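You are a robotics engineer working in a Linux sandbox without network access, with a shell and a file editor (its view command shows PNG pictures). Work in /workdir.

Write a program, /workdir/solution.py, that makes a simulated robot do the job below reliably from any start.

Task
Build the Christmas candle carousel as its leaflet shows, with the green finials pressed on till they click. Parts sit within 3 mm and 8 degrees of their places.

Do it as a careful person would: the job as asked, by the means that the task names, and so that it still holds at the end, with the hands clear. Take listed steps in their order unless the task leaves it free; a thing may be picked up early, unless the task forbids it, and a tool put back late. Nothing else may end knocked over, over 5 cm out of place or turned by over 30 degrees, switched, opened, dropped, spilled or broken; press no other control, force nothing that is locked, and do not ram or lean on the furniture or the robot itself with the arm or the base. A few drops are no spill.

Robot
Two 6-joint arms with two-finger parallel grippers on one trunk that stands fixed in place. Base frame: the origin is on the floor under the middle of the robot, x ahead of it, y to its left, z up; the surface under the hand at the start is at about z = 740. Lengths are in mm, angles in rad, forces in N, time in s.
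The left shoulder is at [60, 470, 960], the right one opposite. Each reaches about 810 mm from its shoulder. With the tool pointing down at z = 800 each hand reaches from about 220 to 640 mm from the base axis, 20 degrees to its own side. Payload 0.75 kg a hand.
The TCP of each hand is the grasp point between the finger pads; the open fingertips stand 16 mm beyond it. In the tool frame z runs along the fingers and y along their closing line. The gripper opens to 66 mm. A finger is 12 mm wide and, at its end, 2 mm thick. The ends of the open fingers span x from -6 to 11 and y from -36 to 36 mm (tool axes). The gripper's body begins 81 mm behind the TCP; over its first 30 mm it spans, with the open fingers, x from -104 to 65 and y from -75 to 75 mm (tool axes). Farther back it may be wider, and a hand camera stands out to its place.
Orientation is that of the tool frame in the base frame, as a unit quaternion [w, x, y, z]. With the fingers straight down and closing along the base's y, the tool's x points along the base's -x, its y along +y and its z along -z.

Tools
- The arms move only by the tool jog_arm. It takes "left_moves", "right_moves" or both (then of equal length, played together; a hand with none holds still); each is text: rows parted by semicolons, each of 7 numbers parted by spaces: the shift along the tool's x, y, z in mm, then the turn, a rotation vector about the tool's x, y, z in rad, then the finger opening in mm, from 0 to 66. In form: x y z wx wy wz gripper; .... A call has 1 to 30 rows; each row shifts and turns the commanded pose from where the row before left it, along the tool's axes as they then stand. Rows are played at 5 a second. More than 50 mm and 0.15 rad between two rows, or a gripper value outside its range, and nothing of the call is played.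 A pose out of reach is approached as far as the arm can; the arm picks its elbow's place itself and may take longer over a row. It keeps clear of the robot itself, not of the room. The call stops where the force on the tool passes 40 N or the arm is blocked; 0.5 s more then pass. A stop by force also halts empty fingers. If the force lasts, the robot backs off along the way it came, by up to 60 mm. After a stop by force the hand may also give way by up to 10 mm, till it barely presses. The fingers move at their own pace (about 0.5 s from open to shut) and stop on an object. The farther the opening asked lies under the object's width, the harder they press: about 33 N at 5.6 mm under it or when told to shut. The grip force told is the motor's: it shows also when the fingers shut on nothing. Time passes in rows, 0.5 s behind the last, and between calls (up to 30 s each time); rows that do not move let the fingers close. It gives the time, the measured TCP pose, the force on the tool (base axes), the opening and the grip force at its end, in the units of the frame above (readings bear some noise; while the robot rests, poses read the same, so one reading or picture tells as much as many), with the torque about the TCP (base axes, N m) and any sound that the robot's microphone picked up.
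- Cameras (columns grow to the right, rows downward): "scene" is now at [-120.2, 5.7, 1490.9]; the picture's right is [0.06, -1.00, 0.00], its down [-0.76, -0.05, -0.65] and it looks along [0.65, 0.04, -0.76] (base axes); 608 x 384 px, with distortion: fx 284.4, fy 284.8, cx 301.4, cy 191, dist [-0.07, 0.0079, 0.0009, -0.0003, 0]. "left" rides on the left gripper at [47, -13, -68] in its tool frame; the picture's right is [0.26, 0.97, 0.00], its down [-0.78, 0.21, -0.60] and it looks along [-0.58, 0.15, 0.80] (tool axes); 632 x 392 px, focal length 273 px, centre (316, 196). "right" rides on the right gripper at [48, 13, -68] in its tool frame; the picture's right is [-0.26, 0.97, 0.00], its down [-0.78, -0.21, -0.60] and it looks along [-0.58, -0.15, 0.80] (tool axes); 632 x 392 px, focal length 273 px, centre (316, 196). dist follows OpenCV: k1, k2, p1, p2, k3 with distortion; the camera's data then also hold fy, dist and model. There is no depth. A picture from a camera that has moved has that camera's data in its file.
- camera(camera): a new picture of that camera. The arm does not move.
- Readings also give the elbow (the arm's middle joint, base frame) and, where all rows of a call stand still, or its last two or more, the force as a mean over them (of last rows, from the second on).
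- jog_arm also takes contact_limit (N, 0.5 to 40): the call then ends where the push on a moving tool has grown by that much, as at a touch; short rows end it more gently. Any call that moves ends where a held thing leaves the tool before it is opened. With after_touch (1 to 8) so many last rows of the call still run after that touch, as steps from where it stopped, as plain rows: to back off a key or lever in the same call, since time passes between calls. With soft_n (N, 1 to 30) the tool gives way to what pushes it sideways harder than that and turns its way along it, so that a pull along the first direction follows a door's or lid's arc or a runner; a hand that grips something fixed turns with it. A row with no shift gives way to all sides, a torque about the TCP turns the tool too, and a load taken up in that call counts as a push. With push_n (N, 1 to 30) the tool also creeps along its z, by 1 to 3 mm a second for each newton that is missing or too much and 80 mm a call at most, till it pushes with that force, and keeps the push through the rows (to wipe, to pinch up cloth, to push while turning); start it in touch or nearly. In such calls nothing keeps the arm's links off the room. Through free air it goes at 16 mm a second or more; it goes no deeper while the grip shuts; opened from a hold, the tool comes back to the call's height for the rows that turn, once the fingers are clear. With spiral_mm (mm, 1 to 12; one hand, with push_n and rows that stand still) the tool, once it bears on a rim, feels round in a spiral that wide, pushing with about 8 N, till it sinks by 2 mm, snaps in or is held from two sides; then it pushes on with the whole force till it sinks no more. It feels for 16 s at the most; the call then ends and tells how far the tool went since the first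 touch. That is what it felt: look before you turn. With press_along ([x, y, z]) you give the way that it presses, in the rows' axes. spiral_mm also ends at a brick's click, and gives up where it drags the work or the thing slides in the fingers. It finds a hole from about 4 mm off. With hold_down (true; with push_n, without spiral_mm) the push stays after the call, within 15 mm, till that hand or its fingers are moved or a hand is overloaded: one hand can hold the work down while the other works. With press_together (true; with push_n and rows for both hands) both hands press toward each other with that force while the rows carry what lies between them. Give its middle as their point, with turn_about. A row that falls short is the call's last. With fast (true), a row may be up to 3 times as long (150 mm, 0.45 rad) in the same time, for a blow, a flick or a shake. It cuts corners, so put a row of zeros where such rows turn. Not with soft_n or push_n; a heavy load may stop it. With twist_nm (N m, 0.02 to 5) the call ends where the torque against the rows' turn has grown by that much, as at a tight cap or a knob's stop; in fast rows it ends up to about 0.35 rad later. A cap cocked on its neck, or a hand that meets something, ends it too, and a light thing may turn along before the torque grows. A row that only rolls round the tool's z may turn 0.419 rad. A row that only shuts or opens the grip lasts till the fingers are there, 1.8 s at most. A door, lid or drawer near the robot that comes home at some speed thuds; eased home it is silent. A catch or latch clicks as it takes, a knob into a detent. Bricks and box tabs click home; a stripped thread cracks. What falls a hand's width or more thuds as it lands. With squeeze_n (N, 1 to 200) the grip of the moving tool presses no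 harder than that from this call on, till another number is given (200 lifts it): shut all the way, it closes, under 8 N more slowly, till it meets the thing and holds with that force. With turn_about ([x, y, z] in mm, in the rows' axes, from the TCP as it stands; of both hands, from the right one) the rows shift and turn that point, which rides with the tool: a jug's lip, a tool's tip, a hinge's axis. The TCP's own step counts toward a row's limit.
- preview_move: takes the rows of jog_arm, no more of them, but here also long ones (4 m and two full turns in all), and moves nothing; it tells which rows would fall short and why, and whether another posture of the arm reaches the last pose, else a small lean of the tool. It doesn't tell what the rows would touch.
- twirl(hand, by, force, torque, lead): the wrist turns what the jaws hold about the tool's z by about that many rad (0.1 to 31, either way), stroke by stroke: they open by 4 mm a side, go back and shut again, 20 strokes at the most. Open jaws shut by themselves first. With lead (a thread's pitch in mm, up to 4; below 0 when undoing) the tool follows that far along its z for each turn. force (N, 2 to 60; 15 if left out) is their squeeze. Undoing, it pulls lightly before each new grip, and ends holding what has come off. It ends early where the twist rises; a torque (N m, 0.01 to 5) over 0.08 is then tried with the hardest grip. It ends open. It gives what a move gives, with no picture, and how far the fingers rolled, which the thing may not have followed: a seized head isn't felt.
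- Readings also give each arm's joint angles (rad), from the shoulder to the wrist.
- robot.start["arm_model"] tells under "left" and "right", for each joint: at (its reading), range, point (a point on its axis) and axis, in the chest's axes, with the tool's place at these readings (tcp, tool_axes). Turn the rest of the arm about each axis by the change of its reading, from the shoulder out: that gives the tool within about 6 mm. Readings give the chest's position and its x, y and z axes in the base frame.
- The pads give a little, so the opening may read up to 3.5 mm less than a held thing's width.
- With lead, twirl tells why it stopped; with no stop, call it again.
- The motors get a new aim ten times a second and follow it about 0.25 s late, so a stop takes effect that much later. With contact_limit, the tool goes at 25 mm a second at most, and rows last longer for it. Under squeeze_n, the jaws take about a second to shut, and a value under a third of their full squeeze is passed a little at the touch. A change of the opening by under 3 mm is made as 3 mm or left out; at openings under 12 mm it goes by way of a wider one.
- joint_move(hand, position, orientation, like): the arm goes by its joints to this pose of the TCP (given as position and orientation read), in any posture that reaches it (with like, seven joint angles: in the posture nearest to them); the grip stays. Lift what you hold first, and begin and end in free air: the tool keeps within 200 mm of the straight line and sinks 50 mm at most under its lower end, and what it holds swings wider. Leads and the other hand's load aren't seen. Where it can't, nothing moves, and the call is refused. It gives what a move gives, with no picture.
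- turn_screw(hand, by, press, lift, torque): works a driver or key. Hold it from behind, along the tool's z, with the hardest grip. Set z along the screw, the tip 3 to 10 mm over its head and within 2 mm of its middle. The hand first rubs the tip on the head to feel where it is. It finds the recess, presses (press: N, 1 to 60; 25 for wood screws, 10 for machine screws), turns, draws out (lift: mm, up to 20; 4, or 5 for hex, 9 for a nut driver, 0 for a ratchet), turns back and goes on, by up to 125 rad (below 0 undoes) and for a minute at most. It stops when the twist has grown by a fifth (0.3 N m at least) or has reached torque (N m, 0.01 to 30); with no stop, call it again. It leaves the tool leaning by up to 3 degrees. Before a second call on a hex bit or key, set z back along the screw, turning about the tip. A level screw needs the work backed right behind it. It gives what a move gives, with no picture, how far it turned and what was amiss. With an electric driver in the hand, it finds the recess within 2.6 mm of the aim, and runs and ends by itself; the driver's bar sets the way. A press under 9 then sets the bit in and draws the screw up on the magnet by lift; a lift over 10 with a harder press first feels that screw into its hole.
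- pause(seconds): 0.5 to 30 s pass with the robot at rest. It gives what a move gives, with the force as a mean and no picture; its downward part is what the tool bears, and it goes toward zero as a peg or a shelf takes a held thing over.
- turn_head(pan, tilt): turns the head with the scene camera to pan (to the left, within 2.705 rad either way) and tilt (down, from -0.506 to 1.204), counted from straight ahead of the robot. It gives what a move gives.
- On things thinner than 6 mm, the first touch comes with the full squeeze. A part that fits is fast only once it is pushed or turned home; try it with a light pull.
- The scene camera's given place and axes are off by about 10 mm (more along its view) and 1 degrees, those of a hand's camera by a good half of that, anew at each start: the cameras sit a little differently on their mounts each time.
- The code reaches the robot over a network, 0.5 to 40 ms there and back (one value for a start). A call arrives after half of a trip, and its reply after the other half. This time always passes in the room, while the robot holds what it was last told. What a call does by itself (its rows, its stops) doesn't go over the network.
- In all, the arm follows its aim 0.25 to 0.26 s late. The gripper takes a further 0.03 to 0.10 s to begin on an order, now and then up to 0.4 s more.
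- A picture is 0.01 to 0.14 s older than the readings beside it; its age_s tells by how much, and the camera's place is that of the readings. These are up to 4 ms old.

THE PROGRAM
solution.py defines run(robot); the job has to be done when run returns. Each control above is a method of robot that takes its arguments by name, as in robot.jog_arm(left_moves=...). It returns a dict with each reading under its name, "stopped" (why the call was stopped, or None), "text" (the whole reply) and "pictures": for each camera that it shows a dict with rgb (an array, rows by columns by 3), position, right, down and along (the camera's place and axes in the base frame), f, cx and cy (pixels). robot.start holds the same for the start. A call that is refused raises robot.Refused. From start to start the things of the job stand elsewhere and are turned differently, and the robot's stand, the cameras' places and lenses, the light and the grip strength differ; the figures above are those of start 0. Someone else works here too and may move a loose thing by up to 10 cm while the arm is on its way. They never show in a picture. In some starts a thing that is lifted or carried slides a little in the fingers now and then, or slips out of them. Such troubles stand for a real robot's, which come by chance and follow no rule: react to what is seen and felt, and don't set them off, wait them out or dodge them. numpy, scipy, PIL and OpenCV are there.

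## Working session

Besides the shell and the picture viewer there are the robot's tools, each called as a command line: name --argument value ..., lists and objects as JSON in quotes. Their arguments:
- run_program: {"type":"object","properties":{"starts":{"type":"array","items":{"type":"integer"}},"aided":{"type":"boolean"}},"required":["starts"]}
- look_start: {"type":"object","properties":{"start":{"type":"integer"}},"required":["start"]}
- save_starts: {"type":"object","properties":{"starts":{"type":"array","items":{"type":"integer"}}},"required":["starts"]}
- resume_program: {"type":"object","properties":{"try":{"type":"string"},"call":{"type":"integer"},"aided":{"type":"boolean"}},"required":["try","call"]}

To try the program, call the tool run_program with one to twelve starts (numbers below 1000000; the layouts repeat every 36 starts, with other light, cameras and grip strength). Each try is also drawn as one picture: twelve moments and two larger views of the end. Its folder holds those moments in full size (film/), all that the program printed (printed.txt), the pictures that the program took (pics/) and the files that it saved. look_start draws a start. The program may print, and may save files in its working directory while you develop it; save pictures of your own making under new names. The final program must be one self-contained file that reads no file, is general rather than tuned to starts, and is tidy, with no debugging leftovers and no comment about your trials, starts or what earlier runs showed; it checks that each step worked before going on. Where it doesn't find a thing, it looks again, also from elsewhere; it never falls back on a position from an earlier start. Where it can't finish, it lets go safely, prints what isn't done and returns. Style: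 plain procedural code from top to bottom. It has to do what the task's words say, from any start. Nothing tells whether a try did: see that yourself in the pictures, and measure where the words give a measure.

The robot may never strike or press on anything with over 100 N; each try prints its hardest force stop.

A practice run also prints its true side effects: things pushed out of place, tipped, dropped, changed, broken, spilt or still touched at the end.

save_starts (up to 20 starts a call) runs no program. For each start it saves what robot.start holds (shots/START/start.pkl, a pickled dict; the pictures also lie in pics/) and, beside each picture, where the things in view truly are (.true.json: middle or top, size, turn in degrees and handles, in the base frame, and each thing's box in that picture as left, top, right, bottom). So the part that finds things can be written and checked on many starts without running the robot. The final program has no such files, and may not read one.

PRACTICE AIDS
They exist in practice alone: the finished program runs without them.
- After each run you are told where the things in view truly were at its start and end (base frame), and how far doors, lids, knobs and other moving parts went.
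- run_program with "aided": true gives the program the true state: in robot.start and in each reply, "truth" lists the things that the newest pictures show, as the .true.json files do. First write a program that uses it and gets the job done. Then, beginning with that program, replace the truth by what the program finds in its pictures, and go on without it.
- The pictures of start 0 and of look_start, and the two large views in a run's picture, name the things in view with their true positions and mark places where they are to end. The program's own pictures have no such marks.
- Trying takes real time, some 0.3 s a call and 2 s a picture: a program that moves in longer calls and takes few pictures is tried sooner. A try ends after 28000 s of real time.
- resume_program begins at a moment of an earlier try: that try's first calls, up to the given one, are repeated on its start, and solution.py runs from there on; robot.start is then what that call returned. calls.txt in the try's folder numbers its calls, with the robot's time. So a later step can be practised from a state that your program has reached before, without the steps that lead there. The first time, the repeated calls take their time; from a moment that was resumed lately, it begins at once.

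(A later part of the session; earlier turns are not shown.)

```bash
cd /workdir && cat src/d_arm.py src/e_clear.py src/f_move.py
```

```text
# ---------------------------------------------------------------- the arms' geometry

UPPER_ARM, FOREARM, HAND = np.array([59.55, 0, 300]), 300.0, 199.75
LOWEST = np.array([-2.0, -1.8, 0.04, -3.05, -1.83, -3.05])
HIGHEST = np.array([2.0, 1.25, 2.85, 3.05, 2.2, 3.05])
PARKED = np.array([0.0, -0.75, 2.0, 0.0, 1.6, 0.0])
POINTING_DOWN = ry(np.pi)
GIVE = np.array([0, 5, 2.5, 15, 9.5, 0]) * 1e-6  # rad for each N mm on a joint
ARMS, THINGS, SURROUNDINGS, SOUNDS = [], [], [], []


def make_arm(robot, name, side):
    mount = shift([48.8, -12.5 * side, -67.7]) @ rz(-0.26 * side) @ ry(-0.638) @ rz(np.pi / 2)
    return dict(robot=robot, name=name, side=side, shoulder=np.array([60, 470.0 * side, 960]), mount=mount,
                tint=np.ones(3), footing=np.eye(4), offsets=np.zeros(6), flange=np.eye(4), trim=np.eye(4), fixes=[],
                command=None, opening=66.0, held=None)


def other_arm(arm):
    return ARMS[arm is ARMS[0]]


def links(arm, q):
    """Poses of shoulder, elbow, wrist and tool at the joint angles q."""
    q = np.moveaxis(np.asarray(q, float), -1, 0)
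    shoulder = shift(arm['shoulder']) @ rz(q[0]) @ ry(q[1])
    elbow = shoulder @ shift(UPPER_ARM) @ ry(q[2])
    wrist = elbow @ rise(FOREARM) @ rz(q[3]) @ ry(q[4])
    return shoulder, elbow, wrist, wrist @ rise(HAND) @ rz(q[5])


def tool_at(arm, q):
    """Where the calibrated tool is when the joints read q."""
    return arm['trim'] @ arm['footing'] @ links(arm, q + arm['offsets'])[3] @ arm['flange']


def joints_for(arm, T, bent):
    """Joint readings that bring the tool to T with the wrist bent this way (1 or -1); the arm is straight if T is
    out of reach."""
    T = inverse(arm['trim'] @ arm['footing']) @ T @ inverse(arm['flange'])
    wrist = T[..., :3, 3] - HAND * T[..., :3, 2] - arm['shoulder']
    upper, kink = length(UPPER_ARM), np.arctan2(UPPER_ARM[0], UPPER_ARM[2])
    bend = np.arccos(np.clip((length(wrist) ** 2 - upper ** 2 - FOREARM ** 2) / (2 * upper * FOREARM), -1, 1))
    pitch = (np.arctan2(length(wrist[..., :2]), wrist[..., 2])
             - np.arctan2(FOREARM * np.sin(bend), upper + FOREARM * np.cos(bend)))
    rest = ry(-pitch - bend) @ rz(-heading(wrist)) @ T
    return np.stack([heading(wrist), pitch - kink, bend + kink,
                     np.arctan2(bent * rest[..., 1, 2], bent * rest[..., 0, 2]), bent * lean(rest),
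                     np.arctan2(bent * rest[..., 2, 1], -bent * rest[..., 2, 0])], -1) - arm['offsets']


def wrist_bent(arm, q):
    return np.sign(q[..., 4] + arm['offsets'][4])


def strain(arm, q, steering=True):
    """A cost of joint angles, endless where they are of no use. Steering needs a bent wrist."""
    margin = np.minimum(q - LOWEST, HIGHEST - q).min(-1)
    bend, wrist = q[..., 2] - 0.2, np.abs(q[..., 4] + arm['offsets'][4]) if steering else 1.0
    cost = (3 * np.maximum(0.25 - margin, 0) + 2 * np.maximum(0.6 - bend, 0) + 4 * np.maximum(0.55 - wrist, 0)
            + 0.1 * q[..., 3] ** 2 + 0.03 * q[..., 5] ** 2)
    return np.where((margin > 0.07) & (bend > 0.27) & (wrist > 0.3), cost, np.inf)


def joint_lines(arm, q):
    """A point on each joint's axis, and the axes."""
    shoulder, elbow, wrist, tool = (T[:3] for T in links(arm, q))
    return (np.array([shoulder[:, 3]] * 2 + [elbow[:, 3]] + [wrist[:, 3]] * 3),
            np.array([(0, 0, 1), shoulder[:, 1], elbow[:, 1], elbow[:, 2], wrist[:, 1], tool[:, 2]]))


def levers(arm, q, point=(0, 0, 0)):
    """How far a point of the tool moves for a turn of each joint."""
    places, axes = joint_lines(arm, q)
    return np.cross(axes, apply(links(arm, q)[3], point) - places)


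def play_of(arm, q):
    """How far each joint's command lies off its reading under the arm's weight, and the friction's share to
    either side of that."""
    places, axes = joint_lines(arm, q)
    torque = np.zeros(6)
    for mass, middle, joints in ((0.8, places[3] + 90 * axes[5], 6), (0.75, (places[2] + places[3]) / 2, 3),
                                 (0.8, 0.3 * places[1] + 0.7 * places[2], 2)):
        torque[:joints] += (np.cross(middle - places[:joints], [0, 0, -0.00981 * mass]) * axes[:joints]).sum(1)
    sag = [0, -4.3, 0, 0, -0.3, 0] - torque * [0, 2.85, 1.45, 13, 6, 0]
    friction = [2.3, 10.2, 4.0, 2.1, 2.8, 1.8] + np.abs(torque) * [0, 1.4, 0, 0, 0, 0]
    return sag / 1000, friction / 1000
# ---------------------------------------------------------------- keeping clear of things

def hand_balls():
    """Balls (x, y, z, radius) that fill the shut hand, and for each the side of the finger that it is on."""
    balls = []
    for z, count in ((15.1, 4), (13, 4), (10, 3), (6, 3), (1, 3), (-5, 3), (-13, 3), (-23, 3), (-35, 3), (-52, 3)):
        radius = min(0.8 + 0.24 * (FINGERTIP - z), 13)
        half = min(4.8 + 0.33 * (FINGERTIP - z), 26) - 0.8 * radius
        balls += [(PAD_X + x, side * radius, z, radius, side)
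                  for x in np.linspace(-half, half, count) for side in (-1, 1)]
    balls += [(x, y, -85, 16, 0) for x, y in grid((-16, 14), np.linspace(-62, 62, 7))]
    balls += [(-6, 0, -120, 33, 0), (-6, 0, -145, 33, 0), (-55, 0, -116, 27, 0), (-82, 0, -116, 29, 0),
              (57, 0, -82, 27, 0), (0, 0, -170, 42, 0), (0, 0, -200, 45, 0)]
    return np.array(balls)[:, :4], np.array(balls)[:, 4]


HAND_BALLS, FINGER_SIDES = hand_balls()


def balls_of(shape):
    """Balls that roughly fill a part."""
    balls = []
    for x, y, half_x, half_y, radius, bottom, top in shape['bulk']:
        if radius > 20:
            balls += [(*place, (bottom + top) / 2, 9) for place in ring(radius - 8, 20)]
        elif radius > 0:
            inset = min(radius, (top - bottom) / 2)
            balls += [(x, y, z, radius) for z in np.linspace(bottom + inset, top - inset, int((top - bottom) / 11) + 1)]
    return np.array(balls)


def arm_balls(arm, q, width, load=None):
    """Middles and radii of balls that fill hand, forearm and load, and how unsure the place of each is."""
    local, sides = HAND_BALLS, FINGER_SIDES
    doubt = np.clip(1 + (FINGERTIP - local[:, 2]) / 100, 1, 3)
    if load is not None:
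        balls = balls_of(load['shape'])
        local = np.r_[local, np.c_[apply(load['T'], balls[:, :3]), balls[:, 3]]]
        doubt, sides = np.r_[doubt, np.ones(len(balls))], np.r_[sides, np.zeros(len(balls))]
    tool = tool_at(arm, q)
    hand = apply(tool, local[:, :3]) + np.multiply.outer(width, sides / 2)[..., None] * tool[..., None, :3, 1]
    forearm = apply(links(arm, q + arm['offsets'])[1], grid([0], [0], [0, 70, 130, 190, 245]))
    return np.concatenate([hand, forearm], -2), np.r_[local[:, 3], [42] * 5], np.r_[doubt, [3] * 5]


def distances(points, things, beyond=np.inf):
    """Distances from points to the bulk of the things; those past beyond are not worked out."""
    flat = points.reshape(-1, 3).astype(np.float32)
    nearest = np.broadcast_to(beyond, points.shape[:-1]).astype(np.float32).ravel()
    squares = (flat ** 2).sum(1)
    for thing in things:
        T, shape = world(thing).astype(np.float32), thing['shape']
        middle = apply(T, shape['middle']).astype(np.float32)
        near = np.nonzero(squares - flat @ (2 * middle) + middle @ middle < (nearest + float(shape['reach'])) ** 2)[0]
        if len(near):
            px, py, pz = T[:3, :3].T @ (flat[near] - T[:3, 3]).T
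            least = nearest[near]
            for x, y, half_x, half_y, radius, bottom, top in shape['bulk'].tolist():
                dx, dy = np.maximum(np.abs(px - x) - half_x, 0), np.maximum(np.abs(py - y) - half_y, 0)
                out, up = np.sqrt(dx * dx + dy * dy) - radius, np.maximum(bottom - pz, pz - top)
                least = np.minimum(least, np.sqrt(np.maximum(out, 0) ** 2 + np.maximum(up, 0) ** 2))
            nearest[near] = least
    return nearest.reshape(points.shape[:-1])


def room(arm, q, width, things, load=None, enough=8.0):
    """The least gap between the arm at q and the things, in mm at the fingertips; other parts need more."""
    middles, radii, doubt = arm_balls(arm, q, width, load)
    return ((distances(middles, things, radii + enough * doubt) - radii) / doubt).min(-1)


HAND_BULK = make_shape(bulk=[(PAD_X, 0, 8, 40, 4, -10, 16), (0, 0, 20, 55, 6, -70, -10), (0, 0, 25, 70, 6, -100, -70),
                             (-17, 0, 82, 22, 6, -138, -62), (0, 0, 0, 0, 45, -245, -100)])
FOREARM_BULK = make_shape(bulk=[(0, 0, 0, 0, 48, -45, 345)])


def arm_bulk(arm, q=None):
    q = arm['q'] if q is None else q
    return [node(tool_at(arm, q), HAND_BULK), node(links(arm, q)[1], FOREARM_BULK)]


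def resting(*but):
    """The things that are in no hand, but for those given."""
    left_out = [arm['held'] for arm in ARMS] + list(but)
    return [thing for thing in THINGS if not among(thing, left_out)]


def obstacles(*but):
    return resting(*but) + SURROUNDINGS
# ---------------------------------------------------------------- moving the arms

def hear(reply):
    """Notes the readings of a reply. The position reads finer than the joints, so it corrects them."""
    for arm in ARMS:
        name, mirror = arm['name'], -arm['side']
        q = np.array(reply[name + '_joint angles'])[[0, 1, 3, 4, 5, 6]] * [mirror, 1, 1, mirror, 1, mirror]
        q += (reply[name + '_position'] - links(arm, q)[3][:3, 3]) @ np.linalg.pinv(levers(arm, q))
        arm.update(q=q, width=reply[name + '_gripper_width'], force=np.array(reply[name + '_contact_force']))
    SOUNDS.extend((reply.get('heard') or '').replace(',', ' ').split())
    dbg(reply.get('heard') and ('HEARD', reply['heard']) or None)
    return reply


def joint_move(arm, command):
    """Sends the joints to a command; tells whether the robot took it."""
    T, mirror = links(arm, command)[3], -arm['side']
    try:
        reply = hear(arm['robot'].joint_move(
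            hand=arm['name'], position=T[:3, 3].tolist(),
            orientation=np.roll(Rotation.from_matrix(T[:3, :3]).as_quat(), 1).tolist(),
            like=np.insert(command * [mirror, 1, 1, mirror, 1, mirror], 2, 0).tolist()))
    except arm['robot'].Refused as refusal:
        dbg('REFUSED', arm['name'], refusal, command)
        return False
    arm['command'] = command
    if reply['stopped'] or np.abs(arm['q'] - command).max() > 0.15:
        dbg('JM STOPPED', reply['stopped'], arm['q'] - command)
        arm['command'] = None
        raise Trouble('the %s arm was stopped on its way' % arm['name'])
    return True


def jog(arm, rows, **options):
    text = ';'.join(' '.join('%.5f' % value for value in (*row, arm['opening'])) for row in rows)
    reply = hear(arm['robot'].jog_arm(**{arm['name'] + '_moves': text}, **options))
    if reply['stopped'] or 'out of reach' in reply['text'] or 'push_n' in options:
        dbg('JOG', arm['name'], reply['stopped'], reply['text'][:300])
        arm['command'] = None
    return reply


def grip(arm, opening):
    arm['opening'] = float(opening)
    return jog(arm, np.zeros((2, 6)))


def steer(arm, commands, **options):
    """Leads the joints' command from where it is through these. Returns the last reply."""
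    poses = links(arm, [arm['command'], *commands])[3]
    rows = []
    for start, end in zip(poses, poses[1:]):
        step = between(start, end)
        count = int(max(length(step[:3]) / 49, length(step[3:]) / 0.148)) + 1
        rows += [between(twist(step * k / count), twist(step * (k + 1) / count)) for k in range(count)]
    arm['command'] = commands[-1]
    for first in range(0, len(rows), 30):
        reply = jog(arm, rows[first:first + 30], **options)
        if arm['command'] is None:
            break
    return reply


def follow(arm, path, **options):
    """Leads the joints through the readings on a path, allowing for sag and friction. Returns the last reply."""
    if arm['command'] is None and not joint_move(arm, arm['q'] + play_of(arm, arm['q'])[0]):
        arm['command'] = arm['q']
    commands, last = [arm['command']], arm['q']
    for q in path:
        sag, friction = play_of(arm, q)
        taut = np.clip(commands[-1] - last - sag, -friction, friction)
        moved = np.clip((q - last) / 0.0002, -1, 1)
        commands.append(q + sag + moved * friction + (1 - np.abs(moved)) * taut)
        last = q
    return steer(arm, commands[1:], **options)


def glide(arm, T, pace=8.0, **options):
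    """Moves the tool straight to T, by so many mm a row."""
    start = tool_at(arm, arm['q'])
    step = between(start, T)
    count = int(max(length(step[:3]), 150 * length(step[3:])) / pace) + 2
    shares = np.arange(1, count + 1) / count
    poses = np.array([start @ twist(step * share) for share in 1.5 * shares - 0.5 * shares ** 2])
    path = joints_for(arm, poses, wrist_bent(arm, arm['q']))
    if np.abs(np.diff(np.r_[[arm['q']], path], axis=0)).max() > 0.6:
        raise Trouble('the wrist cannot follow')
    return follow(arm, path, **options)


def settle(arm, T, pace):
    """Glides to T and aims beyond it while the tool falls short; returns by how much it misses in the end."""
    aim = T
    for _ in range(3):
        glide(arm, aim, pace)
        miss = (T - tool_at(arm, arm['q']))[:3, 3]
        dbg('  settle', miss)
        if arm['command'] is None or length(miss * [1, 1, 0.5]) < 1.1:
            break
        aim = shift(np.clip(0.4 * miss, -1, 1)) @ aim
    return length(miss)


def detours(arm, q):
    """Joint readings that have the hand ever farther up and away from where it is at q."""
    T, raising = tool_at(arm, q), np.array([0, -1, 0.25, 0, 0, 0])
    homeward = shift(70 * unit((arm['shoulder'] - T[:3, 3]) * [1, 1, 0]))
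    moved = joints_for(arm, np.array([rise(60) @ T, rise(130) @ T, rise(40) @ T @ rise(-80), T @ rise(-90),
                                      homeward @ rise(30) @ T]), wrist_bent(arm, q))
    found = np.array([q + 0.15 * raising, *moved[:2], q + 0.35 * raising, *moved[2:], q + 0.6 * raising])
    return [q] + list(np.clip(found, LOWEST + 0.1, HIGHEST - 0.1))


def route(arm, goal, least_detour=0):
    """Joint readings to pass on a free way to the goal, or None if there is none."""
    things = obstacles() + arm_bulk(other_arm(arm))
    ends = np.array([arm['q'], goal])
    wanted = np.clip(0.7 * room(arm, ends, arm['width'], things, arm['held'], 14), 0.5, 10)
    outward, inward = detours(arm, arm['q']), detours(arm, goal)
    best, best_room = None, 0.3
    for first, second in sorted(grid(*[range(least_detour, len(outward))] * 2).astype(int).tolist(), key=sum):
        stops = [outward[first]] * (first > 0) + [inward[second]] * (second > 0) + [goal]
        passed = np.concatenate([np.linspace(a, b, int(np.abs((b - a) * [3, 3, 2, 1, 1, 0.6]).max() / 0.04) + 2)[1:]
                                 for a, b in zip([arm['q']] + stops, stops)])
        away = np.abs(passed[:, None] - ends) @ [550, 550, 400, 150, 200, 80]
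        needed = np.clip(away / 8, wanted, 12).min(1)
        least = (room(arm, passed, arm['width'], things, arm['held'], 14) / needed).min()
        if least > best_room and min(q[2] for q in stops) > 0.4:
            best, best_room = stops, least
        if best_room >= 1:
            break
    dbg(best_room < 1 and ('route room', arm['name'], best_room, wanted))
    return best


def swing(arm, q, halvings=2):
    """Turns all joints evenly to q; tells whether they went. What the robot refuses as one joint move goes in rows
    or in halves."""
    sag, friction = play_of(arm, q)
    if joint_move(arm, q + sag + np.sign(q - arm['q']) * friction):
        return True
    path = np.linspace(arm['q'], q, int(np.abs((q - arm['q']) * [3, 3, 2, 1, 1, 1]).max() / 0.08) + 3)
    if np.isinf(strain(arm, path)).any():
        return halvings and swing(arm, path.mean(0), halvings - 1) and swing(arm, q, halvings - 1)
    follow(arm, path[1:])
    if arm['command'] is None:
        raise Trouble('the %s arm was stopped on its way' % arm['name'])
    return np.abs(arm['q'] - q).max() < 0.05


def travel(arm, goal):
    """Moves the arm through free air to these joint readings."""
    for least_detour in (0, 1, 3, 5):
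        stops = route(arm, goal, least_detour)
        if stops and all(swing(arm, q) for q in stops):
            arm['trim'] = np.eye(4)
            return
    raise Trouble('there is no free way for the %s arm' % arm['name'])


def get_clear(arm):
    """Draws the hand a short way straight out from among the things, if it is that near them."""
    if room(arm, arm['q'], arm['width'], obstacles(), arm['held']) < 4:
        T, up = tool_at(arm, arm['q']), np.array([0, 0, 1])
        ways = unit([up, -T[:3, 2], up - T[:3, 2], arm['shoulder'] - T[:3, 3]])
        q = joints_for(arm, shift(np.multiply.outer(range(4, 41, 4), ways)) @ T, wrist_bent(arm, arm['q']))
        gaps = room(arm, q, arm['width'], obstacles(), arm['held']) - np.isinf(strain(arm, q, steering=False))
        dbg('get clear', arm['name'], gaps.sum(0))
        glide(arm, shift(40 * ways[gaps.sum(0).argmax()]) @ T, 4.0)


def park(arm):
    if np.abs(arm['q'] - PARKED).max() > 0.1:
        travel(arm, PARKED)
```

```bash
cd /workdir && cat src/g_look.py src/h_find.py
```

```text
# ---------------------------------------------------------------- looking

def table_tint(view):
    """The camera's colour cast, from the grey table."""
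    pixels = project(view, apply(inverse(world(view)), grid(range(260, 660, 10), range(-420, 420, 10), [TABLE_TOP])))
    colours = lookup(view['smooth'], pixels[in_sight(view, pixels)][None])[0]
    colours = colours[colours[:, 1] > 0.5 * np.percentile(colours[:, 1], 90)]
    colours = colours / colours.mean(1, keepdims=True)
    return np.median(colours[colours[:, 2] >= np.percentile(colours[:, 2], 92) - 0.06], 0)


def look_from_head(robot):
    picture = robot.camera(camera='scene')['pictures']['scene']
    lens = np.array([[picture['f'], 0, picture['cx']], [0, picture.get('fy', picture['f']), picture['cy']], [0, 0, 1]])
    ideal = lens.copy()
    ideal[1, 1] = picture['f']
    T = shift(picture['position'])
    T[:3, :3] = Rotation.from_matrix(np.c_[picture['right'], picture['down'], picture['along']]).as_matrix()
    rgb = cv2.undistort(picture['rgb'], lens, np.array(picture.get('dist', np.zeros(5))), None, ideal)
    optics = picture['f'], (picture['cx'] - 0.5, picture['cy'] - 0.5), T
    rgb = rgb / table_tint(make_view(rgb, *optics))
    view = make_view(rgb, *optics)
    dbg_view(view, rgb, None)
    return view


def look(arm, masked=True):
    """A picture of the hand's camera. Its parent is the tool, on which a held thing then hangs too."""
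    picture = arm['robot'].camera(camera=arm['name'])['pictures'][arm['name']]
    tool = node(tool_at(arm, arm['q']), finger_shape(arm['width']))
    rgb = picture['rgb'] / arm['tint']
    view = make_view(rgb, picture['f'], (picture['cx'] - 0.5, picture['cy'] - 0.5), arm['mount'], tool)
    if arm['held'] is not None:
        arm['held']['parent'] = tool
    if masked:
        view['free'] &= ~covered_by(view, [tool], 3)
    dbg_view(view, rgb, arm)
    return view


def outlooks(arm, target, ranges, banks=(0,)):
    """Places of the hand's camera that have the target in the free middle of the picture, with joints and ranges."""
    eye = arm['mount'][:3, 3]
    spin, tilt, bank, distance, bent = grid(around(24), np.arange(-0.52, 0.95, 0.17), banks, ranges, (1, -1)).T
    poses = (shift(target) @ rz(spin) @ ry(-tilt) @ rx(bank) @ POINTING_DOWN
             @ shift(-eye - np.outer(distance, unit([0, 0, 55] - eye))))
    return apply(poses, eye), joints_for(arm, poses, bent), distance


def viewpoint(arm, target, ranges, slope, azimuth=None, others=(), ignored=(), sights=None):
    """Joint readings from which the hand's camera sees the target from one of the ranges, looking down by about this
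    slope and, if given, along about one of these azimuths. The others are further things to keep clear of, and the
    ignored ones do not count as hiding the sights."""
    eyes, q, distance = outlooks(arm, target, ranges)
    gaze = unit(target - eyes)
    cost = (strain(arm, q, steering=False) + 4 * (np.arcsin(-gaze[:, 2]) - slope) ** 2
            + np.abs(distance - ranges[0]) / 80 + 0.1 * np.abs(q - arm['q']).sum(1))
    if azimuth is not None:
        cost += 2 * (wrap(heading(gaze)[:, None] - np.ravel(azimuth)) ** 2).min(1)
    few = np.argsort(cost)[:min(400, np.isfinite(cost).sum())]
    if len(few):
        gap = room(arm, q[few], 66, obstacles() + (list(others) or arm_bulk(other_arm(arm))), None, 12)
        cost = cost[few] + np.where(gap < 7, np.inf, 0.15 * (12 - gap))
        for aim in [target] if sights is None else sights:
            line = aim + np.linspace(0.08, 0.9, 32)[:, None, None] * (eyes[few] - aim)
            cost += 0.5 * (6 - distances(line, obstacles(*ignored) + list(others), 6).min(0))
        if np.isfinite(cost.min()):
            return q[few[cost.argmin()]]
    raise Trouble('the %s hand has no view of the place' % arm['name'])


def look_at(arm, target, ranges, slope, azimuth=None, **more):
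    travel(arm, viewpoint(arm, target, ranges, slope, azimuth, **more))
    grip(arm, 66)
    return look(arm)


def view_of(target, ranges, slope, **more):
    """A view of the target from the hand that gets there more easily."""
    near, far = sorted(ARMS, key=lambda arm: length(arm['shoulder'] - target))
    try:
        park(far)
        return look_at(near, target, ranges, slope, **more)
    except Trouble:
        park(near)
        return look_at(far, target, ranges, slope, **more)
# ---------------------------------------------------------------- finding things

def describe(count, colour, heart, tilts=(0,), spins=(0,), proof=0.45):
    """A kind of thing: how many there are, its main colour and the height of that colour's middle, the tilts (degrees)
    in which it may rest, the turns about its axis that look different, and how well pictures must bear it out."""
    return dict(count=count, colour=colour, heart=heart, tilts=np.radians(tilts), spins=np.array(spins), proof=proof)


KINDS = dict(base=describe(1, WOOD, 17, spins=around(8, np.pi / 2)),
             board=describe(1, WOOD, 18, spins=around(30, np.pi)),
             rack=describe(1, WOOD, 18, spins=around(15, np.pi / 2)),
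             leaflet=describe(1, PALE, 150, proof=0.4),
             cross=describe(1, RED, 11, spins=around(12, np.pi / 2), proof=0.4),
             rotor=describe(1, RED, 18, spins=around(5, np.pi / 4), proof=0.33),
             platform=describe(1, WOOD, 40, spins=around(8, 2 * np.pi / 3)),
             pillar=describe(4, WOOD, 85, (90,), proof=0.55),
             candle=describe(4, PALE, 35, (0, 90), proof=0.5),
             singer=describe(3, RED, 14, (0, 91.5, 36, 62, 118, 145)),
             finial=describe(4, GREEN, 10, (0, 99, 50, 140)))
TOOL_DOUBT = np.array([0.6, 0.6, 0.6, 0.002, 0.002, 0.002])


def standing_on(kind, T, floor):
    """The pose T, raised or lowered till a thing of this kind touches the floor."""
    radius, height = SHAPES[kind]['cones'][:, 4:6].T
    lowest = -6.5 if kind == 'platform' else (height * T[2, 2] - radius * np.sin(lean(T))).min(initial=0)
    return rise(floor - lowest - T[2, 3]) @ T


def stances(kind):
    """The ways in which a thing of this kind may rest on a floor at height 0."""
    about = KINDS[kind]
    headings = lambda tilt: around(int(np.sin(tilt) * (8 + SHAPES[kind]['reach'] / 2))) if tilt else about['spins']
    return np.array([standing_on(kind, rz(a) @ ry(tilt), 0) for tilt in about['tilts'] for a in headings(tilt)])


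def every(kind):
    return [thing for thing in THINGS if thing['kind'] == kind]


def the(kind):
    return every(kind)[0]


def make_thing(kind, T, parent=None):
    return node(T, SHAPES[kind], parent, kind=kind, seated=False, sure=False, drags=0, presses=0)


def heart(thing):
    return apply(world(thing), [0, 0, KINDS[thing['kind']]['heart']])


def loosely(thing, sideways, upward, tilt, spin):
    """A thing with the spread of its pose, given in the room's axes, as fit wants it."""
    axes = np.kron(np.eye(2), world(thing)[:3, :3])
    return thing, axes.T @ np.diag(np.square([sideways, sideways, upward, tilt, tilt, spin])) @ axes


def backdrop():
    return SURROUNDINGS[:1] + THINGS


def skin_of(view, thing, edges, scene):
    """Points on a thing that the view should show, with their colours."""
    T = inverse(world(view)) @ world(thing)
    pixels = project(view, apply(T, edges['local']))
    rays = sight(view, grid(*np.linspace(pixels.min(0), pixels.max(0), 16)[1:-1].T))
    depth, colour, owner = cast_all(view, scene, rays)
    return apply(inverse(T), rays[owner == 0] * depth[owner == 0, None]), colour[owner == 0]


def likeness(view, thing, scene, shifts):
    """For the thing shifted by each of these: how well its edges and how well its colours agree with the view."""
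    scene = [thing] + [other for other in scene if other is not thing]
    edges = edges_of(view, thing, scene, 5.0)
    if len(edges['local']) < 6:
        return np.zeros((2, len(shifts)))
    skin, colours = skin_of(view, thing, edges, scene)
    to_camera = inverse(world(view))
    moved = (shifts @ to_camera[:3, :3].T).astype(np.float32)
    on_edge, on_skin = (project(view, apply(to_camera @ world(thing), points).astype(np.float32)[:, None] + moved)
                        for points in (edges['local'], skin))
    seen = in_sight(view, on_skin)
    agree = (seen & (value_at(view['colours'], on_skin) >> colours[:, None])).sum(0)
    return np.array([edge_scores(view, edges, on_edge), agree / (0.7 * seen.sum(0) + 0.3 * len(skin) + 1)])


def covered_by(view, things, margin):
    """Which pixels of the view these things cover."""
    height, width = view['free'].shape
    rows, columns = np.arange(1, height, 3), np.arange(1, width, 3)
    owner = cast_all(view, things, sight(view, grid(rows, columns)[:, ::-1]))[2].reshape(len(rows), len(columns))
    covered = cv2.resize((owner >= 0).astype(np.float32), (width, height))
    return cv2.dilate(covered, np.ones((2 * margin + 1,) * 2)) > 0.5


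def on_level(view, pixels, height):
    """Where the rays of these pixels meet a level plane."""
    camera = world(view)
    rays = sight(view, pixels) @ camera[:3, :3].T
    return camera[:3, 3] + rays * (height - camera[2, 3]) / np.minimum(rays[:, 2:], -1e-3)


def flat_things():
    return every('base') + every('rack') + every('board')


def floor_under(points):
    """Height of the table, board or base under the points."""
    return TABLE_TOP + BOARD * (distances(points * [1, 1, 0] + [0, 0, TABLE_TOP + 14], flat_things()) < 1)


def sunk(thing):
    """How deep a thing seems to stick in the floor under it."""
    return (standing_on(thing['kind'], world(thing), floor_under(heart(thing))) - world(thing))[2, 3]


def guesses(view, kind, middle=(470, 60), reach=(280, 640)):
    """The poses, with their scores, in which the view is most like showing one more thing of this kind."""
    about, poses = KINDS[kind], stances(kind)
    hearts = apply(poses, [0, 0, about['heart']])
    view = dict(view, free=view['free'] & ~covered_by(view, resting(*flat_things()), 1))
    mask = (view['colours'] >> about['colour']) & view['free']
    mask = cv2.morphologyEx(cv2.morphologyEx(mask, cv2.MORPH_OPEN, np.ones((3, 3))), cv2.MORPH_CLOSE, np.ones((13, 13)))
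    pixels = np.argwhere(mask[::2, ::2])[:, ::-1] * 2
    tile = pixels // 60 @ [1, 100]
    found = []
    for floor in (TABLE_TOP, TABLE_TOP + BOARD):
        places = on_level(view, pixels, floor + np.median(hearts[:, 2]))
        inside = (np.abs(places[:, :2] - middle) < reach).all(1)
        for number in np.unique(tile[inside & (floor_under(places) == floor)]):
            for stance, to_heart in zip(poses, hearts):
                feet = on_level(view, pixels[inside & (tile == number)], floor + to_heart[2]) - to_heart
                thing = make_thing(kind, shift(feet.mean(0)) @ stance)
                edges, colours = likeness(view, thing, SURROUNDINGS[:1] + flat_things(), feet - feet.mean(0))
                score = edges * colours ** 2
                found.append((score.max(), shift(feet[score.argmax()]) @ stance))
    return sorted(found, key=lambda guess: -guess[0])[:60]


def seek(view, thing, sideways, upward=0, spins=(0,)):
    """The pose near a thing's own at which the view is most like showing it."""
    T = world(thing)
    step = max(2 * length(T[:3, 3] - world(view)[:3, 3]) / view['f'], sideways / 14)
    across = np.arange(-sideways, sideways + step / 2, step)
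    shifts = grid(across, across, np.linspace(-upward, upward, 2 * int(upward / step / 2) + 1))
    best, best_score = T, 0
    for spin in spins:
        trial = node(shift(T[:3, 3]) @ rz(spin) @ shift(-T[:3, 3]) @ T, thing['shape'])
        edges, colours = likeness(view, trial, [other for other in backdrop() if other is not thing], shifts)
        score = edges * colours ** 2 * (1 - 0.1 * (length(shifts) / sideways) ** 2)
        if score.max() > best_score:
            best, best_score = shift(shifts[score.argmax()]) @ trial['T'], score.max()
    return best


def support(views, thing):
    """How well, from 0 to 1, the views bear out that the thing is where it is thought to be."""
    scene = [thing] + [other for other in backdrop() if other is not thing]
    total, weights = 0.0, 0.2
    for view in views:
        edges = edges_of(view, thing, scene)
        if len(edges['local']):
            pixels = project(view, apply(inverse(world(view)) @ world(thing), edges['local']))
            offset, distinct = find_edges(view, edges, pixels, 3)
            hits = np.average(np.minimum(1.5 * distinct, 1) * np.clip(2 - np.abs(offset), 0, 1),
                              weights=np.where(edges['crease'], 0.2, 1))
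            weight = min(len(pixels) / 60, 2)
            total += weight * hits * min(1.15 * likeness(view, thing, scene, np.zeros((1, 3)))[1, 0], 1)
            weights += weight
    return total / weights


def best_views(views, thing, count):
    scene = [thing] + [other for other in backdrop() if other is not thing]
    return sorted(views, key=lambda view: -len(edges_of(view, thing, scene, 5.0)['local']))[:count]


def refine(views, thing):
    """Fits a resting thing to the views that show it best, and returns how well they bear it out."""
    tilt = 0.003 if thing['kind'] not in HANDLING else 0.02 if lean(world(thing)) < 0.2 else 0.15
    views = best_views(views, thing, 5)
    fit(views[:4], [thing], [loosely(thing, 6, 1 + 15 * tilt, tilt, 0.3)], backdrop(), (6, 4, 3, 2))
    return support(views, thing)


def track(views, thing, reach, spins=(0,)):
    """Looks for a known thing within reach of its place; tells whether it is there, and then notes its pose."""
    start = thing['T']
    trials = [(KINDS[thing['kind']]['proof'] - 0.05, start)]
    for view in best_views(views, thing, 2):
        hang(thing, thing['parent'], seek(view, thing, reach, 0, spins))
        trials.append((refine(views, thing), thing['T']))
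        thing['T'] = start
    thing['T'] = max(trials, key=lambda trial: trial[0])[1]
    dbg('track', thing['kind'], [round(t[0], 2) for t in trials[1:]], heart(thing), 'by', thing['T'][:3, 3] - start[:3, 3])
    return thing['T'] is not start


def missing(kind):
    return KINDS[kind]['count'] - len(every(kind))


def candidates(view, views, kind, **where):
    """Things of a kind that this view may show, the one that all the views bear out best first."""
    found = []
    for score, T in guesses(view, kind, **where):
        thing = make_thing(kind, T)
        if score > 0.17 and len(found) < 20 and sum(length(heart(thing) - heart(other)) < 20 for _, other in found) < 7:
            refine([view], thing)
            score = refine(views, thing)
            odd = sunk(thing) > 6 and lean(thing['T']) < 0.2 or distances(heart(thing), SURROUNDINGS[1:]) == 0
            found.append((score - 0.25 * odd, thing))
    return sorted(found, key=lambda entry: -entry[0])


def spot(view, views, kind):
    """Adds the missing things of a kind that this view shows."""
    taken = []
    for score, thing in candidates(view, views, kind):
        ray = unit(apply(inverse(world(view)), [heart(thing)]))
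        if missing(kind) and distances(heart(thing), resting()) > 2 and cast_all(view, taken, ray)[2] < 0:
            dbg(score > 0.3 and ('spot', kind, heart(thing).round(), np.degrees(lean(thing['T'])).round(), score))
            if score > KINDS[kind]['proof']:
                taken.append(thing)
                THINGS.append(thing)


def stock_rack(views):
    """Adds the pillars and candles in the rack's holes, whichever way round the rack lies."""
    stocks = [[make_thing(kind, rz(a) @ shift([x, y, 6.5]), the('rack'))
               for kind, x in (('pillar', 81), ('candle', 27)) for y in (-81, -27, 27, 81)] for a in around(4)]
    THINGS.extend(max(stocks, key=lambda stock: sum(support(views, thing) for thing in stock)))


def hunt(kinds, middle, views):
    """Looks the table over, first round the middle, till no thing of these kinds is missing."""
    cells = grid(range(260, 700, 20), range(-440, 660, 20), [0])
    cells[:, 2] = floor_under(cells) + 10
    unseen = 0.01 + np.exp(-(length(cells[:, :2] - middle[:2]) / 150) ** 2)
    nearness = np.exp(-(length(cells[:, None] - cells) / 50) ** 2)
    for number in range(len(views) + 16):
        if not any(map(missing, kinds)):
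            return
        if number >= len(views):
            best = np.argmax(nearness @ unseen * np.sqrt(unseen))
            sights = cells[np.argsort(-nearness[best] * unseen)[:3]]
            unseen *= 1 - 0.4 * nearness[best]
            try:
                views.append(view_of(cells[best], (200, 240, 290, 340), (1.3, 0.9)[number % 2], sights=sights))
            except Trouble:
                continue
        view = views[min(number, len(views) - 1)]
        for kind in filter(missing, kinds):
            spot(view, views, kind)
        points = apply(inverse(world(view)), cells)
        shown = in_sight(view, project(view, points)) & (cast_all(view, THINGS, unit(points))[0] > length(points))
        unseen *= 1 - shown * np.minimum(0.8, (200 / length(points)) ** 2)
    raise Trouble('not to be found: ' + ', '.join(filter(missing, kinds)))


def find_cloth(views):
    """Adds to the surroundings the space that looks yellow from all sides."""
    cells = grid(range(260, 760, 16), range(-560, 860, 16), TABLE_TOP + np.arange(10, 110, 10))
    seen, yellow = np.zeros((2, len(cells)))
    for view in views:
        mask = cv2.morphologyEx((view['colours'] >> YELLOW) & 1, cv2.MORPH_CLOSE, np.ones((15, 15)))
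        pixels = project(view, apply(inverse(world(view)), cells))
        seen += in_sight(view, pixels)
        yellow += in_sight(view, pixels) & value_at(cv2.morphologyEx(mask, cv2.MORPH_OPEN, np.ones((11, 11))), pixels)
    solid = (yellow >= np.maximum(0.8 * seen, 3)) & (floor_under(cells) == TABLE_TOP)
    filled = cells[np.minimum.accumulate(solid.reshape(-1, 10), 1).ravel()]
    columns = {(x, y): (x, y, 0, 0, 11, TABLE_TOP, z + 5) for x, y, z in filled}
    dbg('cloth', len(columns), len(columns) and (filled.min(0), filled.max(0)))
    if columns:
        SURROUNDINGS.append(node(np.eye(4), make_shape(bulk=list(columns.values()))))


def forget(part):
    THINGS[:] = [thing for thing in THINGS if thing is not part]


def examine(part):
    """Looks closely at a part from two sides, and hunts for it if it is not there."""
    kind, middle = part['kind'], heart(part)
    views = [view_of(middle, (150, 190, 240, 300), 1.2, ignored=[part])]
    azimuth = heading(middle - world(views[0])[:3, 3]) + np.array([-1.4, 1.4])
    views.append(view_of(middle, (150, 190, 240, 300), 0.7, azimuth=azimuth, ignored=[part]))
    score = refine(views, part) if track(views, part, 15) else 0
    forget(part)
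    for view in views if score < 0.72 or kind == 'finial' else []:
        for better, other in candidates(view, views, kind, middle=middle[:2], reach=35)[:1]:
            if better > score:
                score = better
                hang(part, None, other['T'])
    dbg('examine', kind, heart(part), np.degrees(lean(world(part))), score, 'moved', heart(part) - middle)
    dbg_draw('examine', views, [part])
    if score > KINDS[kind]['proof'] - 0.05:
        part['sure'] = True
        THINGS.append(part)
    hunt([kind], middle, views)
```

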